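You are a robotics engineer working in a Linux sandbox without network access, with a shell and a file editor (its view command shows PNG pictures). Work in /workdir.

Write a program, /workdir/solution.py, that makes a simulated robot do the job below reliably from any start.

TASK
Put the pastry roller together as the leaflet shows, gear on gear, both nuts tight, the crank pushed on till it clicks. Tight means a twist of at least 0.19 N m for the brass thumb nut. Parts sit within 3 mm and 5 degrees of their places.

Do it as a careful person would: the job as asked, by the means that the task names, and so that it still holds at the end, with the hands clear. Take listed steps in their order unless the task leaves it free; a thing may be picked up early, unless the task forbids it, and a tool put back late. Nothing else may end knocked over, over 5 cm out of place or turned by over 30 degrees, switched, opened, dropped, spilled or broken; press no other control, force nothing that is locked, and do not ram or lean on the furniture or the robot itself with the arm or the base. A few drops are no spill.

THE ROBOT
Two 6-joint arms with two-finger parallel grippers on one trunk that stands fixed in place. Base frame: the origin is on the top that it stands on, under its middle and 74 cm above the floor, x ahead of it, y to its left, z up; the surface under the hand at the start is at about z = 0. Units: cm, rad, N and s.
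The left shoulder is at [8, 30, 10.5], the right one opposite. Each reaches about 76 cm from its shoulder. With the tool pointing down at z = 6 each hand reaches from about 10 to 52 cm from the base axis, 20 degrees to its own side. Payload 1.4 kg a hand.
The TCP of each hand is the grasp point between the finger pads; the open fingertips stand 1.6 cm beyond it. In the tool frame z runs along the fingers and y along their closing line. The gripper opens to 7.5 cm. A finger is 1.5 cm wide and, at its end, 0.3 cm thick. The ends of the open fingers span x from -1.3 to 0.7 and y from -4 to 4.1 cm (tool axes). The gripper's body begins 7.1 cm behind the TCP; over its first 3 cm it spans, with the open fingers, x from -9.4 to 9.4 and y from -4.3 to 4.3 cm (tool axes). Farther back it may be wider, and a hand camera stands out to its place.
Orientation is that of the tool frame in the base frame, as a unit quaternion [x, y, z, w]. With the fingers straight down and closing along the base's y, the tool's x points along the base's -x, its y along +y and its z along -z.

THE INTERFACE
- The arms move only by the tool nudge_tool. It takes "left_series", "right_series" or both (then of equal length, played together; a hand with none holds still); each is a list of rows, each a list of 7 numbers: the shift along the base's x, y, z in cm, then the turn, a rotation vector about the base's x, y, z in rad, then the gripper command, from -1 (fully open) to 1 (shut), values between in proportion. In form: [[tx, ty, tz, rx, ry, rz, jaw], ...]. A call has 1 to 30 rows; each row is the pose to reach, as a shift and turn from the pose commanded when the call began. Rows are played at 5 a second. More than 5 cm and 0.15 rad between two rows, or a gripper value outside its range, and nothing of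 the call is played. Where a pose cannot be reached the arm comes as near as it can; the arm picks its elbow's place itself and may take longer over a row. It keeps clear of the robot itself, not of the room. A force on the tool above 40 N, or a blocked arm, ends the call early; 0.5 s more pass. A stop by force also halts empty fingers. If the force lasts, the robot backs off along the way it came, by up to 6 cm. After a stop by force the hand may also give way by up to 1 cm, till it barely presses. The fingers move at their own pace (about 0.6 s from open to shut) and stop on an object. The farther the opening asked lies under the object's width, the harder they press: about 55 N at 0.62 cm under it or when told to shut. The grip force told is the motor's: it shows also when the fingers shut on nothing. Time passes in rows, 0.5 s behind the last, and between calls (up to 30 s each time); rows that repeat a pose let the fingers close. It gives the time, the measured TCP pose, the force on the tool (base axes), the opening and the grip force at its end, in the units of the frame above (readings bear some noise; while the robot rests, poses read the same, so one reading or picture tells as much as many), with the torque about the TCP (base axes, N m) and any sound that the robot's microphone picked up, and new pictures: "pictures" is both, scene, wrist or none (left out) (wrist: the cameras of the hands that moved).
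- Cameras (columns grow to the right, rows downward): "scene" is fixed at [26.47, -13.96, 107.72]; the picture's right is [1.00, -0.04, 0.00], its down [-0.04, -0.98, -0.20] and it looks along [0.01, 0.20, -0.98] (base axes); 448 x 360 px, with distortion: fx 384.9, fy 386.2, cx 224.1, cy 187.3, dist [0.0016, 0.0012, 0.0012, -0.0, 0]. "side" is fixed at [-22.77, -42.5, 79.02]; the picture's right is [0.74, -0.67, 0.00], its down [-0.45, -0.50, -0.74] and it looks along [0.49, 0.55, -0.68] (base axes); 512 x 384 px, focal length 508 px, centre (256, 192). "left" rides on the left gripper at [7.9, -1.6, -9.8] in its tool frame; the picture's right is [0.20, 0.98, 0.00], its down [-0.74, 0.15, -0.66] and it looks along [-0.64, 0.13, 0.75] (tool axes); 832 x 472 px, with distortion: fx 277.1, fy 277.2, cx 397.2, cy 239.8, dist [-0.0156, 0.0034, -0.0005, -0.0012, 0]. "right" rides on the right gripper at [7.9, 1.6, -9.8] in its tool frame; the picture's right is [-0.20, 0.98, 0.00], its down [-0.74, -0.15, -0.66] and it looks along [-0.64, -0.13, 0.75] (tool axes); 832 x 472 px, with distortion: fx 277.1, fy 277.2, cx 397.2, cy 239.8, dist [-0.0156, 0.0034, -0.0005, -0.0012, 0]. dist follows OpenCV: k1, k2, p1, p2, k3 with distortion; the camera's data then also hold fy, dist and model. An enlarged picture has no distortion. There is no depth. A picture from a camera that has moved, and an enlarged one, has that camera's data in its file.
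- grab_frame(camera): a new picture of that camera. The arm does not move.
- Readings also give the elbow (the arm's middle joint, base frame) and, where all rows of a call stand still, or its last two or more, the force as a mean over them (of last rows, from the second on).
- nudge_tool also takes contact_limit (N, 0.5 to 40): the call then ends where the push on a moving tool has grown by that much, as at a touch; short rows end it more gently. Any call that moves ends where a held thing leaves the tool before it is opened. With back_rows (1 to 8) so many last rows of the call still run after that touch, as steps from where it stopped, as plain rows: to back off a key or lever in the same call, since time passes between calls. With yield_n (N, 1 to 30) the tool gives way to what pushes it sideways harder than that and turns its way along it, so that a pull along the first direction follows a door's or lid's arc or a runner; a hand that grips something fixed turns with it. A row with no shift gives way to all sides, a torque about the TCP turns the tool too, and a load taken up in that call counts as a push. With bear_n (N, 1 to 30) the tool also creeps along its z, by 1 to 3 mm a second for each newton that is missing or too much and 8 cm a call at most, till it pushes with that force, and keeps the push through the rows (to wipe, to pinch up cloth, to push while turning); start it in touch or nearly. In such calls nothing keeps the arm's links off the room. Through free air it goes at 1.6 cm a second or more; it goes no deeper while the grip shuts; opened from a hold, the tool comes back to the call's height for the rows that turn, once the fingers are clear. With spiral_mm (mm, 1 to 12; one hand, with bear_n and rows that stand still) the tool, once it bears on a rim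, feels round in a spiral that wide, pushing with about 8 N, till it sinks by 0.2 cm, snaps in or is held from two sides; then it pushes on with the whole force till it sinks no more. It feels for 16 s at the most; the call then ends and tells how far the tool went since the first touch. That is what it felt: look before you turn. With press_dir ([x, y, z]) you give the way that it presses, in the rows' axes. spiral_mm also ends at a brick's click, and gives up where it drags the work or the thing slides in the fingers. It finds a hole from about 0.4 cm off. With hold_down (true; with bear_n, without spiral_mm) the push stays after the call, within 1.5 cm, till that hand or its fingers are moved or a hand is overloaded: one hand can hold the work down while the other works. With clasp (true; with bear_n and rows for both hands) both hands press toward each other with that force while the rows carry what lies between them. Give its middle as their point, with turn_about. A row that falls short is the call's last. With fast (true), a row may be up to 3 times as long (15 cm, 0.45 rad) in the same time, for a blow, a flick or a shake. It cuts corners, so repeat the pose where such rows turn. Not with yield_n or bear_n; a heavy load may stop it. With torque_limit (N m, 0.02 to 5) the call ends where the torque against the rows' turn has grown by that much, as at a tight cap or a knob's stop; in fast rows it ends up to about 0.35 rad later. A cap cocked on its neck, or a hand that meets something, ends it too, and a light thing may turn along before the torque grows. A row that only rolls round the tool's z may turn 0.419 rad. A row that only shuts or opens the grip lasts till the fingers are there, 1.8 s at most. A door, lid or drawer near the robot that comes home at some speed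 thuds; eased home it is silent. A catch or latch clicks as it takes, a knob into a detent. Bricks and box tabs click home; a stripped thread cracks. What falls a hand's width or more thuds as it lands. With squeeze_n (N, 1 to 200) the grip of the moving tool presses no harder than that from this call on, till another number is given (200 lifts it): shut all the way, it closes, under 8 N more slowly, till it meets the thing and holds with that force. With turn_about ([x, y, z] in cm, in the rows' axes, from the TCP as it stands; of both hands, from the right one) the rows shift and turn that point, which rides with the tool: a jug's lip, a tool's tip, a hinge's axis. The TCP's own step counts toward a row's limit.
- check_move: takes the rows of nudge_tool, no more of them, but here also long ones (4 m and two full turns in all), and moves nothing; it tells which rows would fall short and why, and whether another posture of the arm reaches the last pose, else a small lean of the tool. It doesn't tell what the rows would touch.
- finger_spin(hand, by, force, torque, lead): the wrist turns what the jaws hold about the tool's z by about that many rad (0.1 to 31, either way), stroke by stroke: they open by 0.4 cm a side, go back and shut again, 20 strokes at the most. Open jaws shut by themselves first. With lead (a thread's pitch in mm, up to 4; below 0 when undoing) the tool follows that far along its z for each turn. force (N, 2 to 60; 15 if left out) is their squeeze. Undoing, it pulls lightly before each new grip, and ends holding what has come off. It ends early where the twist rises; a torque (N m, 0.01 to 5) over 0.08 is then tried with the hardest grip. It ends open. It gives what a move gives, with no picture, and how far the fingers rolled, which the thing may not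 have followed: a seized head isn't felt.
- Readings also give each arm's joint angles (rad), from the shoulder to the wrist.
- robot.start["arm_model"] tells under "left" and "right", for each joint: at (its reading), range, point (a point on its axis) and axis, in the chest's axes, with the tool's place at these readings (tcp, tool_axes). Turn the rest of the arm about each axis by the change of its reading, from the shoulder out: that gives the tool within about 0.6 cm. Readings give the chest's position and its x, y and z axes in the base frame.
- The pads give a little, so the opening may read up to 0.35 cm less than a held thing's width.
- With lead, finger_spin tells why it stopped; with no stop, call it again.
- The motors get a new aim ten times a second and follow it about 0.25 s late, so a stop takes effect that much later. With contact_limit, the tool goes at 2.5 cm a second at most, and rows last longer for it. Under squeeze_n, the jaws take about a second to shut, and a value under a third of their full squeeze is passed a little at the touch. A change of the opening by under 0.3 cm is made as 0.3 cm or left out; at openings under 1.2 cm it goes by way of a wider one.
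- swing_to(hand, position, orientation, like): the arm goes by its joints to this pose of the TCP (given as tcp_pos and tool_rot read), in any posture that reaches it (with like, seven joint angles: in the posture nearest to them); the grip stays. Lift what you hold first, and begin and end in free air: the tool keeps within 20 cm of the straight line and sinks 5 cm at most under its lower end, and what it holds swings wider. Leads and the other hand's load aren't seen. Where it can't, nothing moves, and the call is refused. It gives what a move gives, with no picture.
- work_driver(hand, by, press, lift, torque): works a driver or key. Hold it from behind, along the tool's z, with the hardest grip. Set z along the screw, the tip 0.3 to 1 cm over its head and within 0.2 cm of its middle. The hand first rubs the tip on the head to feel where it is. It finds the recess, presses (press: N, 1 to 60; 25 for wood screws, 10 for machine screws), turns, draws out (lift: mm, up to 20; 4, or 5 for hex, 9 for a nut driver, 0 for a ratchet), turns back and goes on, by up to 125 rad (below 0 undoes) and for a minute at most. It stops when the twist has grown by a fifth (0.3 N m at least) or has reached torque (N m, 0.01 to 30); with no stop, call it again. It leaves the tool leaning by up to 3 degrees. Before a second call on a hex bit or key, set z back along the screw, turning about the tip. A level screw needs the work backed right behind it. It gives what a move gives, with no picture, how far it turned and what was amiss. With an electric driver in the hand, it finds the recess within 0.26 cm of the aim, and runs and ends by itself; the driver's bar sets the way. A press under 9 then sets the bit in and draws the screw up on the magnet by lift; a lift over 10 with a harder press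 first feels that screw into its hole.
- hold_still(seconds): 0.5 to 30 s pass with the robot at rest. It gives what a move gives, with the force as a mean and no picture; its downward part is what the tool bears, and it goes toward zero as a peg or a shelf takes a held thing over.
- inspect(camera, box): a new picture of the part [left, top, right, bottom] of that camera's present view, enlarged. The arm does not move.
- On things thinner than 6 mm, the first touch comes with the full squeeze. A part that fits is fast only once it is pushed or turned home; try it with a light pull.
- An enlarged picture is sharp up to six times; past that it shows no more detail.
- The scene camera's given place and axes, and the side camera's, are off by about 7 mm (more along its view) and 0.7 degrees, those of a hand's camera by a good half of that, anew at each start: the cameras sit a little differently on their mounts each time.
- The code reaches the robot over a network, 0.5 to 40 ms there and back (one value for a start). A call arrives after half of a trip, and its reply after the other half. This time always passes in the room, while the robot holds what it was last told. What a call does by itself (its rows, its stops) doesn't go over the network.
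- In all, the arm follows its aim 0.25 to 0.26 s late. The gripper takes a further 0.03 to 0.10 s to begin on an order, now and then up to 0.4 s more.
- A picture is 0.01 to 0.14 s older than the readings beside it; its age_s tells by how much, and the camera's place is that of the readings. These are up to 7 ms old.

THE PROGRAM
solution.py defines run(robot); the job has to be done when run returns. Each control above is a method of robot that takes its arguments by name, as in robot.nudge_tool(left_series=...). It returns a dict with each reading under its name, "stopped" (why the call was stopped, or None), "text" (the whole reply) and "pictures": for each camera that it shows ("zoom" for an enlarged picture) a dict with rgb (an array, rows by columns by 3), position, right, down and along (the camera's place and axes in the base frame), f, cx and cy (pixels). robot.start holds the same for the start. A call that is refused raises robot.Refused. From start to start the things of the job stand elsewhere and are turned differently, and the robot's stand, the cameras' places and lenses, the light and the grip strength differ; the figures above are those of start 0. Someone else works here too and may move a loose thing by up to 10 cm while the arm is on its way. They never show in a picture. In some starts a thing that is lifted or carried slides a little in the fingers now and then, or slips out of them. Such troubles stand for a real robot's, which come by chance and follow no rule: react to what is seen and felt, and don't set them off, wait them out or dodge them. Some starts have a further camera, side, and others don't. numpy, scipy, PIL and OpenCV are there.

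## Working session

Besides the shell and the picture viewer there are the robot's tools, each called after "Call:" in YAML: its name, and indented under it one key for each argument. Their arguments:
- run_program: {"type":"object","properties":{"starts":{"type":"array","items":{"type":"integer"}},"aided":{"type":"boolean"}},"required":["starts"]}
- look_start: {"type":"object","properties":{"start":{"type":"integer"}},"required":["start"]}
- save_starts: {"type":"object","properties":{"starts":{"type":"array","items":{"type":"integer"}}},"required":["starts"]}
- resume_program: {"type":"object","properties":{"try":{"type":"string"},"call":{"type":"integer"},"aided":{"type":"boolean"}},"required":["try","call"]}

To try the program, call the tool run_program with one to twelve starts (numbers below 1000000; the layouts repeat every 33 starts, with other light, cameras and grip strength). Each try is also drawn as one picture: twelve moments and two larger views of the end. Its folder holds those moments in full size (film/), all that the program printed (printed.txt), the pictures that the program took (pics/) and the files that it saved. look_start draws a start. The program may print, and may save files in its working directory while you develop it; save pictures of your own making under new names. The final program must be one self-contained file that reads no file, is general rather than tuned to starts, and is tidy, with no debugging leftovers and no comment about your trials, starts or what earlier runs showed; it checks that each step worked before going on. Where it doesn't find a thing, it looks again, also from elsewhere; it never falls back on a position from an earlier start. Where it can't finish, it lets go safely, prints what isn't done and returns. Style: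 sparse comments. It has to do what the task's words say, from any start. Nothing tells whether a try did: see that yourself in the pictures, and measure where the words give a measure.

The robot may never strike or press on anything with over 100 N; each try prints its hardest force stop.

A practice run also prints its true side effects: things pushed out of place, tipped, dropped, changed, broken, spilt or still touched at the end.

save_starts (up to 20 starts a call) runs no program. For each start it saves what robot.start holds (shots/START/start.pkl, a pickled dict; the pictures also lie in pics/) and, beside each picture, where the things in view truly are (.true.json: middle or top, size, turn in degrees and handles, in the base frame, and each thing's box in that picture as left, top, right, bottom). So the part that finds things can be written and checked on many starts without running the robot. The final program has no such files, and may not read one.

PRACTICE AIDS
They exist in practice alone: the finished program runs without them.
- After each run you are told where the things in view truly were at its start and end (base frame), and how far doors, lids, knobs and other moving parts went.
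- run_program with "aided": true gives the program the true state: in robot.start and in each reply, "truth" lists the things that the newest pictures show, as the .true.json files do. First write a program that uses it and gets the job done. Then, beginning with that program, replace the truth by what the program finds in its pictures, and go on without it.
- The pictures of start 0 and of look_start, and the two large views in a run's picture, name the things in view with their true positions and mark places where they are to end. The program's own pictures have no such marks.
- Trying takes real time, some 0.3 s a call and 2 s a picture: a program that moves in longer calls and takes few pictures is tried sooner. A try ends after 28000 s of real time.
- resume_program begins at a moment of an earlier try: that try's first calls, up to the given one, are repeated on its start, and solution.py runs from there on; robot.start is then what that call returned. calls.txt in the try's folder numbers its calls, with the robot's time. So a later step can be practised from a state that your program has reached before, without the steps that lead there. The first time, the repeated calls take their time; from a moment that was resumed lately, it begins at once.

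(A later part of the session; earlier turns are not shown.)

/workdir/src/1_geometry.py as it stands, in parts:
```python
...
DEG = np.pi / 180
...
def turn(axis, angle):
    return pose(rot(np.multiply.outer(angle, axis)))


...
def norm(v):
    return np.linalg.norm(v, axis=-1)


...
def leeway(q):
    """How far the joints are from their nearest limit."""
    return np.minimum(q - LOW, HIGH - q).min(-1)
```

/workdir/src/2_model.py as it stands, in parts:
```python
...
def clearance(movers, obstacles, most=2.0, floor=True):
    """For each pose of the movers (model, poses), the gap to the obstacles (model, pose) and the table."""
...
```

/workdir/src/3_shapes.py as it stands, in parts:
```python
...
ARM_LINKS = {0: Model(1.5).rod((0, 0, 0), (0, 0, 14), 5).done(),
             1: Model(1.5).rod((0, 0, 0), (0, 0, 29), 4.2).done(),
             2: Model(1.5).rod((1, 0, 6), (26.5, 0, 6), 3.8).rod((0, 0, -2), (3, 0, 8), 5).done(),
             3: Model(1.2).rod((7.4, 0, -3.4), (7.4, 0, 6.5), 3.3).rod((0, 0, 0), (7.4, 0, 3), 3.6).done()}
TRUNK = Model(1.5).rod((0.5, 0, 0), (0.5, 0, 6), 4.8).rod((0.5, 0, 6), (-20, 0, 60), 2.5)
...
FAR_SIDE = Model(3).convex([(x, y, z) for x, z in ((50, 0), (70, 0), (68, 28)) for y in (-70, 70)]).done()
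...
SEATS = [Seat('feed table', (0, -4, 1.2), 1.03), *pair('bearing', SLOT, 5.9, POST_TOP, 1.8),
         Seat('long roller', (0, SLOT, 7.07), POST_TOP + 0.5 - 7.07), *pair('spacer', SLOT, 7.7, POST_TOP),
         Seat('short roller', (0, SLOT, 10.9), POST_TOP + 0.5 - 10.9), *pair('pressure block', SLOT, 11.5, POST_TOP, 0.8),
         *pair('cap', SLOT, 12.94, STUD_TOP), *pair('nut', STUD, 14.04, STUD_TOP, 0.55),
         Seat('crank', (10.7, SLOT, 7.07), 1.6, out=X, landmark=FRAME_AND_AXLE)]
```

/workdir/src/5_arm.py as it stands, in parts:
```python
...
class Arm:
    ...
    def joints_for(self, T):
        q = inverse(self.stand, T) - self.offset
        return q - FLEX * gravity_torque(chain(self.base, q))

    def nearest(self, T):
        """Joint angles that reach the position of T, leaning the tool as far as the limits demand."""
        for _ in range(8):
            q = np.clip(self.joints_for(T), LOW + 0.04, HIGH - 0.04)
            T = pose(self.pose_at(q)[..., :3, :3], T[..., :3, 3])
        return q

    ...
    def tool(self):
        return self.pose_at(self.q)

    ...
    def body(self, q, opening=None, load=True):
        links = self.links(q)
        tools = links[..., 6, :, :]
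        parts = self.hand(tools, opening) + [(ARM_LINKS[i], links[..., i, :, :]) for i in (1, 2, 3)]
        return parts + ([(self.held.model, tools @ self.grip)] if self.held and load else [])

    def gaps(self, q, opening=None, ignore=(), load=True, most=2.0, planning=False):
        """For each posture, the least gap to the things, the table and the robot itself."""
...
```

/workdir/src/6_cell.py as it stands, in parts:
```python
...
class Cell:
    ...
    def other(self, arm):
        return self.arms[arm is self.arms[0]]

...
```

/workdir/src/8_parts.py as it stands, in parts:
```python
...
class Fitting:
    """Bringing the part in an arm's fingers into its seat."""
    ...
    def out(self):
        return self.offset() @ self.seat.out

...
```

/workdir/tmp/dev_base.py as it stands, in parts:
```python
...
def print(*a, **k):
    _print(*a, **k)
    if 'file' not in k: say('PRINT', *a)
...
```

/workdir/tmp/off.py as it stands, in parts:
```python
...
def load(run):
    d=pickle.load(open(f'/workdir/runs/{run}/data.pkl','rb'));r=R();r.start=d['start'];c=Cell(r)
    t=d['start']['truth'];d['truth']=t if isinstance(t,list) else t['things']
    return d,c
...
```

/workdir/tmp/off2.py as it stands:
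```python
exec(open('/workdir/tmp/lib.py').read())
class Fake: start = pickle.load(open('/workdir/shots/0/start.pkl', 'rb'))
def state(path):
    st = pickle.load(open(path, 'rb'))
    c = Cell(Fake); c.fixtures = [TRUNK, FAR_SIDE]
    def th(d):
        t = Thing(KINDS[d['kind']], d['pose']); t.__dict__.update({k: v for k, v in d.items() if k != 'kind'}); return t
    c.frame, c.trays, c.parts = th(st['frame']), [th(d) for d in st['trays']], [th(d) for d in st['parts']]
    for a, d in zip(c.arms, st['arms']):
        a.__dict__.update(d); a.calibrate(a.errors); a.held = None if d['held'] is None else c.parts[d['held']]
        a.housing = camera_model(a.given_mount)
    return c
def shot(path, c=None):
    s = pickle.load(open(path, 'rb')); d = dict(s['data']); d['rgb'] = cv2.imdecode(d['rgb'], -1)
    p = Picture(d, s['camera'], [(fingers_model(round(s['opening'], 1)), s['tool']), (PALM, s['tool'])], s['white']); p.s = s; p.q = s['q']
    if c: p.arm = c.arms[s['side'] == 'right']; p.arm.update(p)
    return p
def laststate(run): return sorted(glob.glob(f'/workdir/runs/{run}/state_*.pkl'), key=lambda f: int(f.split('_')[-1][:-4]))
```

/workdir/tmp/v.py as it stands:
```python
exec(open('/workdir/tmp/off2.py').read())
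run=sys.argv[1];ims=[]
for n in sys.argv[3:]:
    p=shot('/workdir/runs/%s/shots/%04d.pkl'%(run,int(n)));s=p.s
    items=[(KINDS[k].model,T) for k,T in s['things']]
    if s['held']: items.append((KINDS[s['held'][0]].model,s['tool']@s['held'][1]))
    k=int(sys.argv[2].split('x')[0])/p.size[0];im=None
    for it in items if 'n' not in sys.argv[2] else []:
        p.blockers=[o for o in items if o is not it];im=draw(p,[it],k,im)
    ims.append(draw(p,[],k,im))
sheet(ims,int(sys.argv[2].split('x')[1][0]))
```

```bash
cd /workdir && ls runs/029_start12 && grep -v learn runs/029_start12/log.txt | tail -42 | cut -c1-190
```

```text
calls.txt
film
film.png
log.txt
pics
printed.txt
shots
solution.py
state_68.pkl
[88 281s 296] see_frame 0.6239753708912861 [ 0.1  -0.08 -0.01 -0.    0.    0.  ]
[88 281s 296] frame [ 32.68 -19.97] 152.66836869577475
[88 281s 297] route [7, 7, 5, 7, 7, 3, 3, 7] [ 36.16 -18.6 ] 110.66836869577473
[89 284s 300] frame grip right 6 5 [8.7 2.  9.6] [ 1. -0. -0.]
[91 290s 305] see_frame 0.5777096559809745 [-0.06  0.15 -0.02 -0.    0.    0.  ]
[94 300s 312] down [0.06 0.04 0.07]
[113 328s 353] see_frame 0.5548068175193109 [ 0.52 -0.2   0.47 -0.07  0.   -0.  ]
[113 328s 353] frame [ 36.34 -16.87] 126.67359957899768
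[113 328s 354] route [3, 3, 3] [ 33.43 -18.39] 108.67359957899768
[114 332s 357] frame grip right 4 3 [-8.3  2.   9.6] [ 1. -0. -0.]
[116 338s 361] see_frame 0.1569481238105384 [-0.27 -0.01 -0.28 -0.02 -0.01 -0.05]
[119 346s 368] see_frame 0.3251553593265947 [ 0.4   0.08  0.41 -0.01 -0.    0.  ]
[119 346s 368] route [3, 3, 3] [ 33.13 -18.12] 108.71051992756104
[120 351s 371] frame grip right 4 3 [-8.3  2.   9.6] [ 1. -0. -0.]
[122 356s 376] see_frame 0.22133528330674707 [-0.67  0.14 -0.18 -0.02 -0.   -0.02]
[125 366s 384] see_frame 0.5665730759804779 [-0.01 -0.07  0.49 -0.06 -0.    0.01]
[125 366s 384] route [3, 3, 3] [ 33.2 -18.1] 109.02548627825975
[126 372s 389] frame grip right 4 3 [-8.3  2.   9.6] [ 1. -0. -0.]
[128 378s 393] see_frame 0.24271943179422611 [-0.62  0.19 -0.21 -0.03 -0.   -0.02]
[130 384s 398] see_frame 0.5013600145801558 [-0.19 -0.1   0.35 -0.06  0.   -0.  ]
[130 384s 398] route [3, 3, 3] [ 33.39 -18.19] 108.93910122945516
[131 388s 401] frame grip right 4 3 [-8.3  2.   9.6] [ 1. -0. -0.]
[133 393s 406] see_frame 0.2324201453525599 [-0.42  0.31 -0.21 -0.03 -0.   -0.02]
[135 398s 411] see_frame 0.5360862979506802 [-0.1  -0.04  0.52 -0.07 -0.   -0.  ]
[135 398s 411] route [3, 3, 3] [ 33.48 -18.24] 108.7832856259609
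[136 403s 414] frame grip right 4 3 [-8.3  2.   9.6] [ 1. -0. -0.]
[138 409s 419] see_frame 0.21498435900833304 [-0.3   0.11  0.06 -0.04  0.   -0.03]
[141 417s 425] see_frame 0.38120903026184055 [ 0.14  0.18  0.43 -0.04  0.    0.  ]
[141 417s 425] route [3, 3, 3] [ 33.25 -18.23] 108.8449442143223
[142 422s 429] frame grip right 4 3 [-8.3  2.   9.6] [ 1. -0. -0.]
[144 427s 434] see_frame 0.2265609467341906 [-0.54  0.16 -0.19 -0.03 -0.   -0.02]
[146 432s 438] see_frame 0.3262025576789881 [-0.14  0.05  0.42 -0.04  0.   -0.  ]
[146 432s 438] route [3, 3, 3] [ 33.29 -18.37] 108.70456180796008
[147 436s 441] frame grip right 4 3 [-8.3  2.   9.6] [ 1. -0. -0.]
[149 442s 446] see_frame 0.22734029812499693 [-0.32  0.11 -0.22 -0.02 -0.   -0.02]
[151 447s 451] see_frame 0.12483537661913587 [ 0.   -0.88  0.07 -0.   -0.    0.11]
[156 460s 465] see_frame 0.35748795671328176 [ 0.24  0.01  0.37 -0.05 -0.    0.01]
[156 460s 465] route [3, 3, 3] [ 33.31 -18.39] 109.02799084925769
[157 466s 469] frame grip right 4 3 [-8.3  2.   9.6] [ 1. -0. -0.]
[159 472s 474] see_frame 0.22569388472903595 [-0.28 -0.17  0.08 -0.04  0.   -0.04]
[161 478s 480] see_frame 0.4109441702838483 [ 0.1  -0.07  0.41 -0.03  0.   -0.  ]
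[161 478s 480] PRINT Stopped: the frame could not be brought within reach. Not done: feed table, bearing, bearing, long roller, spacer, spacer, short roller, pressure block, pressure block, 
```

View /workdir/runs/029_start5/film.png

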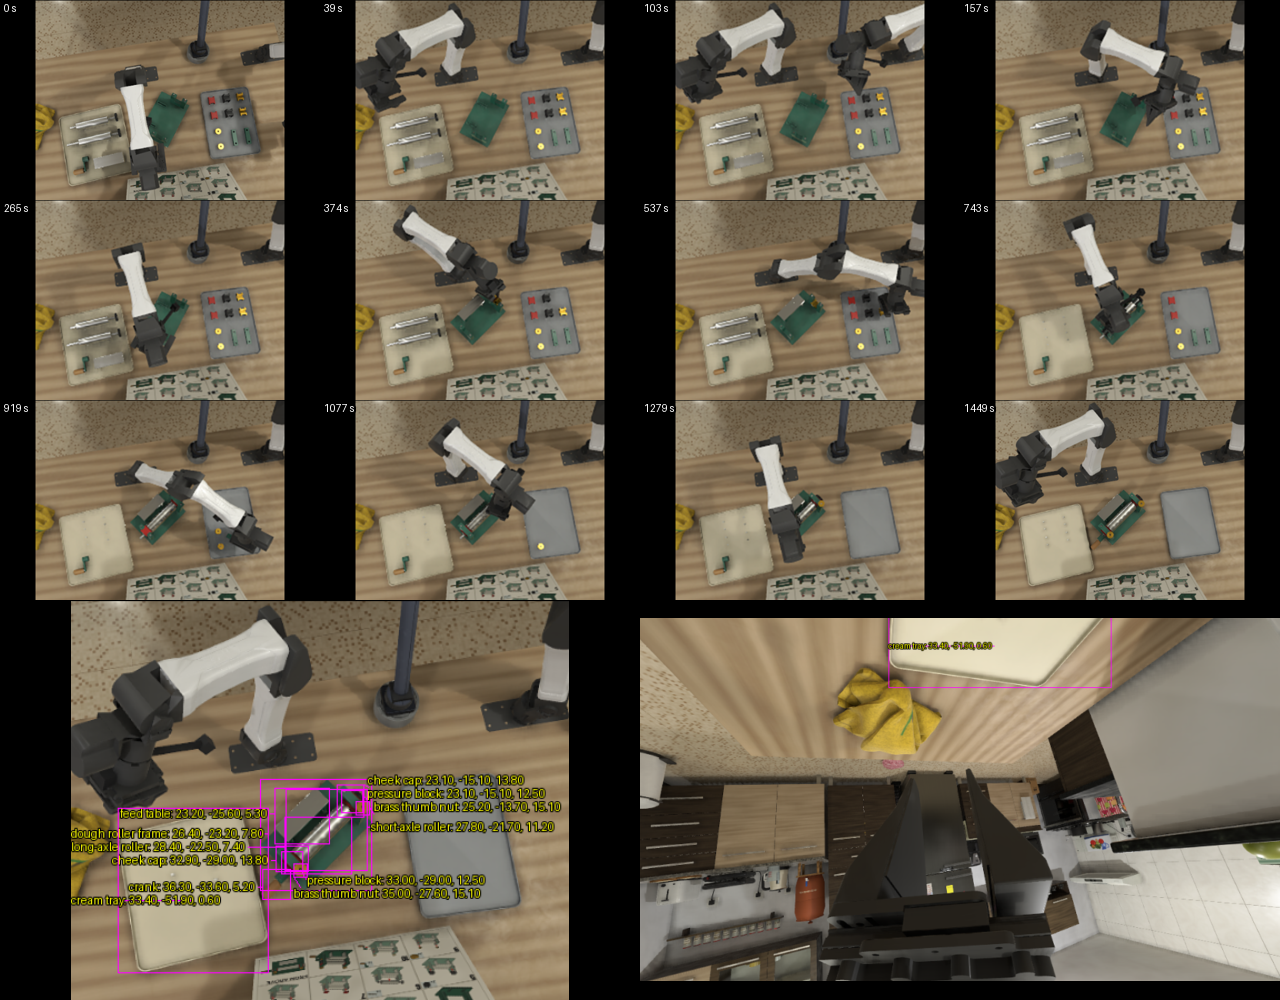

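```bash
cd /workdir && grep -v learn runs/029_start12/log.txt | sed -n 15,28p | cut -c1-190; OMP_NUM_THREADS=1 python tmp/v.py 029_start12 620x2 91 113 125 130
```

```text
[68 234s 243] found crank [ 41.02 -55.07   1.31] 1.27
[68 234s 244] found feed table [ 40.3  -44.24   3.9 ] 1.14
[68 234s 244] survey [7, 7] [ 29.58 -17.12] 161.9
[68 234s 244] saved survey
[68 234s 245] route [1, 1, 3, 3, 7, 7, 7, 3] [ 33.7  -18.51] 125.88547226683578
[70 248s 254] frame grip right 5 4 [-8.3  2.   9.6] [ 1. -0. -0.]
[72 253s 259] see_frame 0.6258946405936375 [-0.12 -0.   -0.02 -0.    0.   -0.  ]
[74 260s 264] down [-0.12  0.   -0.36]
[88 281s 296] see_frame 0.6239753708912861 [ 0.1  -0.08 -0.01 -0.    0.    0.  ]
[88 281s 296] frame [ 32.68 -19.97] 152.66836869577475
[88 281s 297] route [7, 7, 5, 7, 7, 3, 3, 7] [ 36.16 -18.6 ] 110.66836869577473
[89 284s 300] frame grip right 6 5 [8.7 2.  9.6] [ 1. -0. -0.]
[91 290s 305] see_frame 0.5777096559809745 [-0.06  0.15 -0.02 -0.    0.    0.  ]
[94 300s 312] down [0.06 0.04 0.07]
```

View /workdir/tmp/a.png

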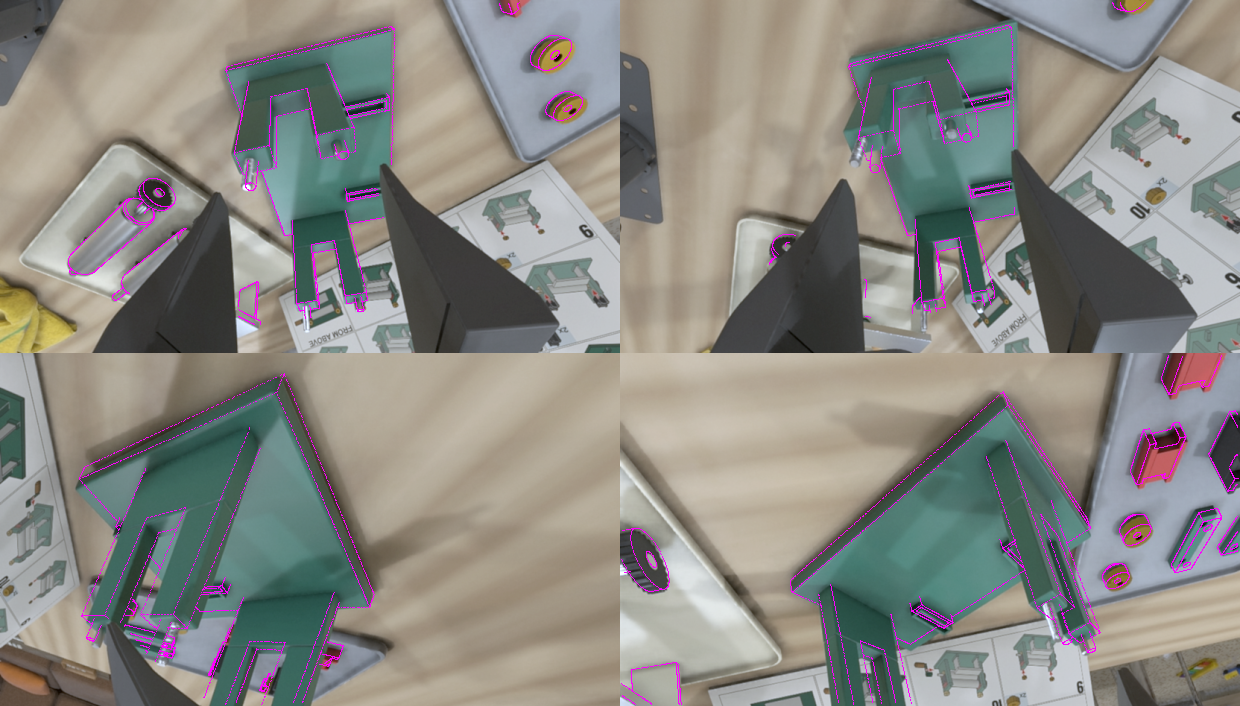

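```bash
cd /workdir && for s in 22 3; do echo "== $s"; grep -v "learn\|ALL" runs/029_start$s/log.txt | grep -B4 -A3 "Mishap" | cut -c1-170; done
```

```text
== 22
[476 1142s 1599] FETCH crank right [4.2  4.4  0.87] [ 0.5   0.   -0.87] [90.  0.  0.] False
[479 1149s 1605] confirm crank 0.71 0.97 [-0.12 -0.09  0.05  0.   -0.01 -0.  ]
[481 1154s 1610] gripped 2.07 [-0.    0.01  0.09]
[482 1154s 1611] see_held 0.15 0.63 [ 0.03  0.    0.03 -0.02 -0.01 -0.19]
[485 1169s 1640] PRINT Mishap: the right arm did not get through: it is held back.
[486 1169s 1641] saved mishap
[489 1180s 1662] PRINT Mishap: the right arm did not get through: it is held back.
[490 1180s 1663] saved mishap
[493 1188s 1673] see_frame 0.27438856313206555 [ 0.05  1.56 -0.14  0.    0.   -0.03]
[498 1201s 1692] see_frame 0.12528525626969406 [ 0.02  0.09  0.03 -0.01 -0.01  0.03]
--
[504 1220s 1716] FETCH crank left [4.2  4.4  0.87] [ 0.5   0.   -0.87] [-30.   0.   0.] False
[507 1230s 1724] confirm crank 0.44 0.98 [ 0.39  0.12  0.11 -0.    0.01  0.02]
[510 1239s 1731] gripped 2.07 [ 0.11  0.07 -0.11]
[511 1239s 1732] see_held 0.15 0.63 [ 0.09  0.01  0.18 -0.09  2.81 -0.33]
[512 1241s 1742] PRINT Mishap: there is no free way.
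[513 1241s 1751] saved mishap
[517 1265s 1773] see_frame 0.081616743803438 [ 0.99 -1.07 -0.03  0.01  0.   -0.11]
[522 1279s 1794] see_frame 0.15019247367250205 [ 0.03 -0.16  0.11 -0.01 -0.01 -0.01]
--
[530 1314s 1845] see_held 0.1 0.55 [ 0.01 -0.   -0.01  0.05 -0.13  0.1 ]
[530 1314s 1845] see_held 0.5 0.55 [ 0.01 -0.   -0.01  0.05 -0.13  0.1 ]
[531 1318s 1851] laid [-0.07  0.03  0.44]
[533 1322s 1854] FETCH crank left [4.2  4.4  0.87] [ 0.5   0.   -0.87] [-30.   0.   0.] False
[534 1323s 1855] PRINT Mishap: the left arm did not get through: it is held back.
[535 1323s 1855] saved mishap
[538 1333s 1864] see_frame 0.4112137801713359 [-0.22  0.38 -0.2   0.   -0.01 -0.02]
[538 1333s 1865] FETCH crank left [4.2  4.4  0.87] [ 0.5   0.   -0.87] [-30.   0.   0.] False
[540 1338s 1868] confirm crank 0.26 0.92 [ 0.08 -0.04  0.13 -0.    0.    0.08]
[544 1350s 1879] gripped 2.09 [-0.03  0.09 -0.28]
[545 1350s 1879] see_held 0.15 0.64 [ 0.15 -0.01  0.29 -2.53  2.53  0.09]
[546 1352s 1888] PRINT Mishap: there is no free way.
[547 1352s 1896] saved mishap
[551 1370s 1911] see_frame 0.5321502637377297 [-0.03 -0.34  0.12 -0.    0.    0.02]
[554 1381s 1925] see_held 0.1 0.61 [-0.01  0.02  0.   -0.38 -0.2  -0.15]
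== 3
[306 804s 948] see_held 0.5 0.68 [ 0.   -0.    0.01 -0.18  0.01  0.21]
[307 809s 955] laid [0.42 0.15 0.53]
[309 812s 958] FETCH pressure block left [-0.   -0.2   2.25] [ 0.  0. -1.] [  0.   0. 180.] False
[312 820s 966] confirm pressure block 0.01 0.05 [ 0.77 -0.   -0.02 -0.    0.   -0.03]
[312 820s 966] PRINT Mishap: the pressure block is not where it was.
[313 820s 966] saved mishap
[316 829s 973] see_frame 0.5753758683677729 [ 0.54 -0.01 -0.01  0.   -0.01 -0.01]
[321 843s 986] found pressure block [29.25 43.45  1.27] 1.43
--
[329 866s 1005] see_held 0.15 0.76 [-0.   -0.14 -0.01  0.06 -0.07 -0.13]
[333 880s 1022] see_held 0.09666666666666666 0.74 [-0.   -0.01  0.02 -0.14  0.07  0.22]
[333 880s 1022] see_held 0.5 0.74 [-0.   -0.01  0.03 -0.16  0.09  0.22]
[333 880s 1022] see_frame 0.22 [ 0.06  0.27 -0.01  0.3  -0.02 -1.07]
[333 880s 1022] PRINT Mishap: the frame is not where it was.
[334 880s 1023] saved mishap
[338 892s 1038] see_frame 0.11972270989975979 [ 0.81 -0.24 -0.08 -0.    0.   -0.07]
[342 906s 1055]   note 30 4.6 ['left hand out of reach, approached as far as the arm can: row 18 (row 18: joint 4 at its end (1 is at the shoulder); short by 1.1 cm and 0
--
[542 1341s 1836] after [-0.12 -0.08  1.71]
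[545 1345s 1849] see_held 0.06333333333333332 0.8 [-0.   -0.01  0.01 -0.27  0.08 -0.  ]
[545 1345s 1849] see_held 0.5 0.8 [ 0.   -0.04  0.02 -0.38  0.08  0.  ]
[545 1345s 1849] see_frame 0.74 [-0.09 -0.02  0.08 -0.17 -0.07 -0.09]
[545 1345s 1849] PRINT Mishap: the nut did not go in.
[546 1345s 1850] saved mishap
[550 1354s 1863] see_frame 0.546497616947773 [ 0.02 -0.24  0.4  -0.01 -0.    0.04]
[552 1361s 1873] see_held 0.1 0.8 [ 0.   -0.   -0.    0.09  0.   -0.  ]
--
[638 1544s 2216] FETCH crank right [4.2  4.4  0.87] [ 0.5   0.   -0.87] [75.  0.  0.] False
[641 1551s 2222] confirm crank 0.62 0.95 [ 0.08  0.11 -0.18 -0.01 -0.   -0.01]
[643 1557s 2227] gripped 2.07 [ 0.1 -0.1  0.2]
[644 1557s 2228] see_held 0.15 0.61 [ 0.11 -0.03  0.07 -0.37 -0.01  0.06]
[645 1559s 2243] PRINT Mishap: there is no free way.
[646 1559s 2256] saved mishap
[650 1584s 2273] see_frame 0.307284212324384 [ 0.14  0.07 -0.22  0.    0.    0.03]
[652 1591s 2283] see_held 0.1 0.55 [-0.02  0.02 -0.01  0.05 -0.01 -0.26]
--
[655 1599s 2292] FETCH crank right [4.2  4.4  0.87] [ 0.5   0.   -0.87] [75.  0.  0.] False
[658 1605s 2297] confirm crank 0.63 1.0 [-0.16 -0.15 -0.08 -0.01  0.01  0.  ]
[662 1617s 2307] gripped 2.07 [-0.02 -0.06  0.12]
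[663 1617s 2308] see_held 0.15 0.57 [-0.04  0.    0.04  0.09  0.15 -0.3 ]
[664 1619s 2316] PRINT Mishap: there is no free way.
[665 1619s 2322] saved mishap
[669 1636s 2336] see_frame 0.1306574737916385 [-0.34  0.94 -0.06  0.   -0.   -0.2 ]
[673 1647s 2353] see_frame 0.15690756965281655 [ 0.15  0.45 -0.02  0.01  0.02 -0.04]
--
[683 1678s 2392] FETCH crank left [4.2  4.4  0.87] [ 0.5   0.   -0.87] [-30.   0.   0.] False
[686 1688s 2401] confirm crank 0.66 0.99 [ 0.11 -0.01 -0.07  0.    0.01  0.  ]
[690 1701s 2410] gripped 2.07 [ 0.17 -0.1   0.41]
[691 1701s 2411] see_held 0.15 0.7 [-0.01  0.04  0.01 -0.42  0.03 -0.43]
[692 1703s 2420] PRINT Mishap: there is no free way.
[693 1703s 2427] saved mishap
[696 1720s 2440] see_frame 0.45378540836390313 [-0.58  0.51  0.25 -0.02  0.01 -0.04]
[699 1729s 2451] see_held 0.1 0.65 [ 0.01 -0.01 -0.01  0.01 -0.06  0.12]
```

```bash
cd /workdir && cat > tmp/e1.py <<'EOF'
exec(open('/workdir/tmp/off2.py').read())
def detail(arm,q):
    c=arm.cell;body=arm.body(q[None]);o=c.other(arm);out=[]
    names='fingers palm cam l1 l2 l3 held'.split()
    obs=[('trunk',[(TRUNK,np.eye(4))]),('far',[(FAR_SIDE,np.eye(4))]),('own0',[(ARM_LINKS[0],arm.stand)]),('other',o.body(o.q)),('own1',[(ARM_LINKS[1],body[3][1][0])])]+[(t.kind.name,[(t.model,t.pose)]) for t in [c.frame]+c.trays+c.parts if t is not arm.held]
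    for n,b in zip(names,body):
        for m,ob in obs:
            if m[:3]=='own' and n in('l1','l2'): continue
            g=clearance([b],ob,4,False)[0]
            if g<(4 if m in('trunk','other','own0','own1') else 1): out.append(f'{n}-{m} {g:.1f}')
    return ', '.join(out)
if __name__=='__main__':
  for run,st,tw in (('029_start22',486,90),('029_start22',490,None),('029_start22',513,-30),('029_start22',535,None),('029_start3',646,75),('029_start3',693,-30)):
    c=state(f'runs/{run}/state_{st}.pkl')
    arm=[a for a in c.arms if a.held] or [max(c.arms,key=lambda a:norm(a.q-a.parked))];arm=arm[0]
    print(run,st,arm.side,'now',arm.q,arm.tool[:3,3],arm.tool[:3,2],detail(arm,arm.q))
    if tw is not None:
        f=Fitting(c,arm,SEATS[13],turn(X,tw*DEG));T=f.tool(3.1);q=arm.nearest(T)
        print('   goal',q,leeway(arm.joints_for(T)).round(2),T[:3,3],T[:3,2],arm.gaps(q[None]),detail(arm,q))
EOF
OMP_NUM_THREADS=1 python tmp/e1.py; grep -n "note\|  !" runs/029_start*/log.txt | cut -c1-260 | head -20
```

```text
029_start22 486 right now [ 0.802  1.221 -1.243  1.366  1.317  1.722] [30.534 19.933 18.643] [-0.664  0.712 -0.23 ] fingers-frame 0.1, fingers-nut 0.3, fingers-cap -0.0, fingers-feed table 0.5, palm-feed table 0.8, l1-trunk 3.6, held-frame 0.8, held-nut -0.1, held-cap 1.0
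   goal [ 0.811  1.397 -1.496  1.496  1.25   1.722] -1.46 [35.932 26.063 12.26 ] [-0.505  0.863  0.007] [-0.766] fingers-frame -0.8, fingers-nut -0.0, fingers-cap -0.7, fingers-pressure block -0.5, fingers-spacer -0.4, fingers-short roller 0.1, fingers-feed table -0.5, palm-feed table -0.8, l1-trunk 3.9, held-frame 0.3, held-nut -0.2, held-cap 0.1, held-pressure block -0.1, held-spacer 0.1
029_start22 490 right now [-0.983 -0.442  0.225  1.164 -0.029  0.06 ] [ 18.807 -49.828  23.203] [ 0.34  -0.467 -0.816] 
029_start22 513 left now [-1.031  0.796 -0.602  1.001  0.407 -0.792] [ 35.603 -12.04    5.929] [ 0.505 -0.061 -0.861] 
   goal [-0.133 -0.564  1.088  0.35   0.358 -1.172] 0.39 [32.029 28.647  5.832] [ 0.637  0.258 -0.726] [0.976] cam-short roller 1.0
029_start22 535 left now [-1.039  0.78  -0.666  1.035  0.401 -0.779] [ 35.454 -12.829   8.488] [ 0.521 -0.103 -0.847] 
029_start3 646 right now [ 0.166  0.375  0.055  1.13  -0.535  1.621] [ 41.562 -28.066   5.937] [ 0.051 -0.501 -0.864] 
   goal [ 0.797  1.261 -1.127  0.396  1.187  0.881] 0.35 [34.296 24.567 11.879] [-0.464  0.858 -0.222] [1.26] l1-trunk 3.4
029_start3 693 left now [-1.077  0.862 -0.781  1.023  0.432 -0.853] [ 35.251 -13.661   7.438] [ 0.513 -0.069 -0.855] l1-trunk 3.8
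   goal [-0.227 -0.605  1.054  0.379  0.382 -1.328] 0.43 [31.024 26.997  6.295] [ 0.617  0.242 -0.749] [0.934] cam-frame 0.9
runs/029_start22/log.txt:502:[584 1472s 2064]   note 2 1.0 ['heard: snap'] {'heard': 'snap'}
runs/029_start3/log.txt:275:[342 906s 1055]   note 30 4.6 ['left hand out of reach, approached as far as the arm can: row 18 (row 18: joint 4 at its end (1 is at the shoulder); short by 1.1 cm and 0.087 rad)'] {}
runs/029_start3/log.txt:595:[722 1778s 2526]   note 2 1.0 ['heard: snap'] {'heard': 'snap'}
runs/029_start5/log.txt:103:[154 452s 487]   note 11 1.3 ["right hand out of reach, approached as far as the arm can: row 4 (row 4: the arm would meet the robot's body; short by 0.5 cm and 0.0 rad)"] {}
runs/029_start5/log.txt:105:[155 453s 489]   note 13 1.0 ["right hand out of reach, approached as far as the arm can: row 2 (row 2: the arm would meet the robot's body; short by 0.5 cm and 0.017 rad)"] {}
runs/029_start5/log.txt:107:[156 454s 490]   note 13 0.7 ["right hand out of reach, approached as far as the arm can: row 1 (row 1: the arm would meet the robot's body; short by 3.2 cm and 0.122 rad)"] {}
runs/029_start5/log.txt:109:[157 455s 491]   note 14 0.8 ["right hand out of reach, approached as far as the arm can: row 1 (row 1: the arm would meet the robot's body; short by 3.1 cm and 0.122 rad)"] {}
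runs/029_start5/log.txt:560:[580 1432s 2059]   note 2 0.9 ['heard: snap'] {'heard': 'snap'}
runs/029_start6/log.txt:320:[322 789s 911]   note 6 2.3 ['stopped in row 6 (left hand): the held thing left the tool; the commanded pose is now the measured one'] {'stopped in row 6 (left hand)': 'the held thing left the tool; the commanded pose is now the mea
runs/029_start6/log.txt:321:[322 789s 911]   ! nudge_tool stopped in row 6 (left hand): the held thing left the tool; the commanded pose is now the measured one []
```

```bash
cd /workdir && sed -n 92,135p runs/029_start5/log.txt | grep -v ALL | cut -c1-170; ls runs/029_start5/*.pkl | tr '\n' ' '
```

```text
[146 431s 457] lowest [ 0.17  0.18  0.18 -0.02 -0.23 -0.22 -0.21 -0.21 -0.2  -0.19] 0.3209018909390462
[148 439s 467]     learn [-0.18  0.01 -0.52] [ -8.3   -2.41 -11.89   1.25   5.21  -6.64] [-2.28  4.9  -3.93 13.9   8.57  1.61]
[149 442s 472]     learn [ 0.05 -0.1  -0.14] [ 4.7   0.29 -4.24  1.87 -0.95  3.53] [ -8.92   2.98 -13.45  14.9   12.74  -3.7 ]
[150 442s 473] see_held 0.043333333333333335 0.62 [ 0.02  0.03 -0.02  0.07 -0.01  0.65]
[150 442s 473] see_held 0.5 0.63 [ 0.02  0.12 -0.02  0.1  -0.01  0.53]
[150 442s 473] see_frame 0.54 [-0.07 -0.17 -0.    0.02  0.18 -0.09]
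[151 446s 478]     learn [ 0.07  0.05 -0.01] [ 2.41 -0.51 -2.32  6.1  -3.02  1.52] [ -6.57   3.13 -15.57  15.84  12.26  -1.94]
[152 449s 483]     learn [ 0.   -0.04 -0.06] [ 3.83 -0.23 -0.93 -0.58 -4.21  3.49] [ -4.64   2.72 -17.43  20.71   9.84  -0.72]
[152 449s 483] before [ 0.03 -0.02  7.24]
[153 451s 485] after [-0.01 -0.08  6.48]
[153 451s 485] lowest [ 0.07  0.07  0.08  0.03 -0.24 -0.41 -0.41 -0.4  -0.39 -0.38] 0.3190235015338292
[154 452s 487]   note 11 1.3 ["right hand out of reach, approached as far as the arm can: row 4 (row 4: the arm would meet the robot's body; short by 0.5 cm and 0.0 rad)"
[154 452s 487] seated 0.5555555555555556 [-0.06  0.14  5.57] [-0.9, -1.2, 5.4]
[155 453s 489]   note 13 1.0 ["right hand out of reach, approached as far as the arm can: row 2 (row 2: the arm would meet the robot's body; short by 0.5 cm and 0.017 rad
[155 453s 489] seated 0.5555555555555556 [-0.1   0.13  5.56] [-3.7, -2.5, 4.0]
[156 454s 490]   note 13 0.7 ["right hand out of reach, approached as far as the arm can: row 1 (row 1: the arm would meet the robot's body; short by 3.2 cm and 0.122 rad
[156 454s 490] seated 0.5555555555555556 [-0.1   0.13  5.56] [-2.9, -2.7, 4.0]
[157 455s 491]   note 14 0.8 ["right hand out of reach, approached as far as the arm can: row 1 (row 1: the arm would meet the robot's body; short by 3.1 cm and 0.122 rad
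[158 457s 494] PRINT Mishap: the bearing stuck on its way in.
[159 457s 495] saved mishap
[163 466s 508] see_frame 0.5807209109991162 [ 0.08  0.27  0.03  0.   -0.    0.  ]
[165 475s 521]     learn [0.03 0.35 0.65] [-13.64   8.04  12.32 -24.07  12.01  -4.39] [0. 0. 0. 0. 0. 0.]
[166 475s 522] see_held 0.1 0.63 [-0.01  0.14 -0.06  0.22  0.19 -0.47]
[166 475s 522] see_held 0.5 0.64 [-0.01  0.18 -0.06  0.26  0.22 -0.5 ]
[167 481s 529] laid [ 0.22 -0.04  0.66]
[169 484s 532] FETCH bearing right [0.   1.09 2.04] [-0.   -0.34 -0.94] [  0.   0. 180.] False
[171 486s 535] confirm bearing 0.7 0.83 [ 0.14 -0.79  0.1   0.   -0.    0.04]
[172 490s 539]     learn [0.2  0.21 0.86] [-13.48  18.35   4.92  -9.32  16.47  -7.6 ] [0. 0. 0. 0. 0. 0.]
[173 494s 542]     learn [-0.02  0.09  0.26] [-2.65  6.37  0.73 -5.33  1.5  -0.29] [-10.78  14.68   3.93  -7.45  13.17  -6.08]
[174 497s 544]     learn [0.05 0.05 0.11] [-2.16  1.89  1.27 -1.24  1.43  0.21] [-12.1   17.86   4.3  -10.12  13.93  -6.23]
[175 498s 546] gripped 2.62 [0.04 0.02 0.11]
[176 498s 547] see_held 0.15 0.7 [ 0.02 -0.03 -0.02  0.21  0.1  -0.5 ]
[179 510s 562]     learn [0.15 0.25 0.7 ] [ -5.75  -4.01  28.71 -11.09   2.79  -2.16] [0. 0. 0. 0. 0. 0.]
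[180 510s 563] see_held 0.09666666666666666 0.62 [-0.01 -0.02 -0.01  0.73  0.22 -0.26]
[180 510s 563] see_held 0.5 0.69 [-0.02  0.7  -0.2  30.77  0.34 -1.1 ]
[180 510s 563] see_frame 0.49 [ 0.03 -0.02  0.09  0.16  0.05 -0.16]
[180 510s 563] lowest [-0.06  0.2   0.46  0.48  0.87  0.87  0.87  0.87  0.87  0.87] 0.5515086618816298
[181 514s 568]     learn [-0.12 -0.06  0.05] [ 1.01  3.03  0.54 -5.18 -3.38  2.58] [-4.6  -3.21 22.97 -8.87  2.23 -1.73]
[182 514s 569] see_held 0.043333333333333335 0.61 [-0.    0.01  0.   -0.57  0.01  0.04]
[182 514s 569] see_held 0.5 0.62 [ 0.1   0.32  0.19 27.98  0.01 -0.15]
[182 514s 569] see_frame 0.48 [-0.   -0.07  0.01 -0.19 -0.52 -0.2 ]
[183 518s 573]     learn [-0.09 -0.   -0.13] [-1.71 -0.56 -4.07  0.45 -0.05 -4.27] [ -3.79  -0.79  23.41 -13.01  -0.47   0.34]
[184 522s 577]     learn [ 0.   -0.1  -0.09] [ 1.85 -0.03 -3.    0.19  0.79  3.91] [ -5.16  -1.24  20.15 -12.65  -0.51  -3.08]
runs/029_start5/state_109.pkl runs/029_start5/state_125.pkl runs/029_start5/state_159.pkl runs/029_start5/state_190.pkl runs/029_start5/state_207.pkl runs/029_start5/state_224.pkl runs/029_start5/state_243.pkl runs/029_start5/state_263.pkl runs/029_start5/state_284.pkl runs/029_start5/state_305.pkl runs/029_start5/state_324.pkl runs/029_start5/state_342.pkl runs/029_start5/state_378.pkl runs/029_start5/state_441.pkl runs/029_start5/state_487.pkl runs/029_start5/state_561.pkl runs/029_start5/state_73.pkl runs/029_start5/state_90.pkl 
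```

```bash
cd /workdir && grep -v "learn\|ALL" runs/029_start1/log.txt | awk '/SEAT 12/{f=1} f' | head -48 | cut -c1-150
```

```text
[442 1014s 1319] saved SEAT 12
[442 1014s 1319] FETCH nut left [-0.3   0.17  1.87] [ 0.21 -0.12 -0.97] [  0.   0. -30.] False
[444 1019s 1323] confirm nut 0.72 1.1 [-0.08  0.12  0.11 -0.01  0.   -0.01]
[447 1027s 1330] gripped 2.48 [-0.03  0.   -0.1 ]
[448 1027s 1331] see_held 0.15 0.66 [ 0.01 -0.04  0.02  0.12  0.27 -0.02]
[451 1035s 1342] see_held 0.09666666666666666 0.73 [-0.   -0.    0.01 -0.15 -0.01 -0.  ]
[451 1035s 1342] see_held 0.5 0.73 [-0.   -0.    0.01 -0.15 -0.01 -0.  ]
[451 1035s 1342] see_frame 0.68 [ 0.14 -0.1  -0.16  0.3  -0.09 -0.78]
[451 1035s 1342] lowest [0.34 0.37 0.38 0.5  0.63 0.77 0.9  0.97 1.09 1.23] 0.26868614249380784
[453 1039s 1348] see_held 0.043333333333333335 0.72 [-0.01  0.01  0.01  0.1   0.01 -0.01]
[453 1039s 1348] see_held 0.5 0.73 [-0.03  0.01  0.02  0.14  0.11 -0.01]
[453 1039s 1348] see_frame 0.67 [ 0.03 -0.05 -0.06 -0.03 -0.16  0.1 ]
[456 1049s 1361] before [ 0.01 -0.08  1.76]
[457 1051s 1365] after [-0.   -0.09  1.57]
[458 1054s 1373] after [-0.04 -0.09  1.57]
[459 1057s 1380] after [-0.08 -0.14  1.57]
[460 1060s 1389] after [-0.08 -0.13  1.59]
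[461 1063s 1397] after [-0.08 -0.13  1.58]
[464 1067s 1407] see_held 0.06333333333333332 0.74 [ 0.   -0.01 -0.   -0.09  0.17 -0.  ]
[464 1067s 1407] see_held 0.5 0.74 [ 0.01 -0.01 -0.01 -0.09  0.15 -0.  ]
[464 1067s 1407] see_frame 0.65 [ 0.03  0.04  0.09 -0.06 -0.16  0.01]
[464 1067s 1407] lowest [0.34 0.38 0.38 0.49 0.63 0.76 0.9  0.96 1.08 1.22] 0.27574648320401973
[466 1071s 1412] see_held 0.043333333333333335 0.74 [-0.01  0.01  0.01  0.2   0.02 -0.  ]
[466 1071s 1413] see_held 0.5 0.74 [-0.02  0.02  0.02  0.22  0.09  0.  ]
[466 1071s 1413] see_frame 0.66 [-0.02 -0.04  0.04  0.08  0.15 -0.12]
[469 1081s 1427] before [-0.04  0.05  1.56]
[470 1083s 1432] after [-0.07 -0.08  1.46]
[471 1086s 1441] after [-0.1  -0.09  1.46]
[472 1089s 1450] after [-0.1  -0.09  1.46]
[473 1092s 1459] after [-0.1  -0.09  1.46]
[474 1095s 1468] after [-0.09 -0.08  1.47]
[477 1099s 1480] see_held 0.06333333333333332 0.73 [ 0.01 -0.01 -0.01 -0.17  0.02 -0.  ]
[477 1099s 1480] see_held 0.5 0.73 [ 0.03 -0.02 -0.02 -0.2  -0.06  0.  ]
[477 1099s 1480] see_frame 0.61 [-0.    0.01 -0.05 -0.09 -0.17  0.15]
[477 1099s 1480] lowest [0.34 0.38 0.38 0.49 0.63 0.76 0.9  0.96 1.08 1.22] 0.27726792815644985
[479 1103s 1486] see_held 0.043333333333333335 0.75 [-0.    0.01  0.    0.11  0.02  0.  ]
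[479 1103s 1486] see_held 0.5 0.75 [-0.01  0.01  0.01  0.13  0.06  0.  ]
[479 1103s 1486] see_frame 0.73 [-0.03 -0.02  0.02  0.05  0.16 -0.11]
[482 1113s 1498] before [-0.02  0.04  1.54]
[483 1115s 1503] after [-0.01 -0.16  1.47]
[484 1118s 1511] after [-0.01 -0.15  1.47]
[485 1121s 1520] after [-0.04 -0.16  1.48]
[486 1124s 1528] after [-0.04 -0.17  1.49]
[487 1127s 1537] after [-0.04 -0.17  1.49]
[490 1131s 1547] see_held 0.06333333333333332 0.74 [ 0.   -0.01 -0.   -0.1   0.05 -0.  ]
[490 1131s 1547] see_held 0.5 0.74 [ 0.01 -0.01 -0.01 -0.1   0.02 -0.  ]
[490 1131s 1547] see_frame 0.69 [ 0.14 -0.06 -0.07  0.15  0.   -0.35]
[490 1131s 1547] PRINT Mishap: the nut did not go in.
```

```bash
cd /workdir && cat > tmp/e2.py <<'EOF'
exec(open('/workdir/tmp/off2.py').read())
run=sys.argv[1]
for n in sys.argv[2:]:
    s=pickle.load(open('/workdir/runs/%s/shots/%04d.pkl'%(run,int(n)),'rb'));t=s['truth'];t=t if isinstance(t,list) else t['things']
    print(n,[(x['name'][-5:],x['centre'],x['yaw'],x.get('tilt')) for x in t if x['name'][-3:] in('nut','cap','ame')])
EOF
python tmp/e2.py 029_start1 453 464 466; OMP_NUM_THREADS=1 python tmp/v.py 029_start1 640x2 451 453 466 479
```

```text
453 [('frame', [22.4, 3.3, 7.8], 20.0, 0), ('k cap', [29.7, 8.0, 13.8], -161.0, 0), ('k cap', [13.7, 2.3, 13.8], -160.0, 0), ('b nut', [12.9, 4.6, 15.1], -173.0, 0), ('b nut', [29.1, 10.3, 16.5], -98.0, 0)]
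464 [('frame', [22.4, 3.3, 7.8], 20.0, 0), ('k cap', [29.7, 8.0, 13.8], -160.0, 0), ('k cap', [13.7, 2.3, 13.8], -160.0, 0), ('b nut', [12.9, 4.6, 15.1], -173.0, 0), ('b nut', [29.2, 10.2, 16.7], -98.0, 0)]
466 [('frame', [22.4, 3.3, 7.8], 20.0, 0), ('k cap', [29.7, 8.0, 13.8], -160.0, 0), ('k cap', [13.7, 2.3, 13.8], -160.0, 0), ('b nut', [12.9, 4.6, 15.1], -173.0, 0), ('b nut', [29.3, 10.3, 16.5], -98.0, 0)]
```

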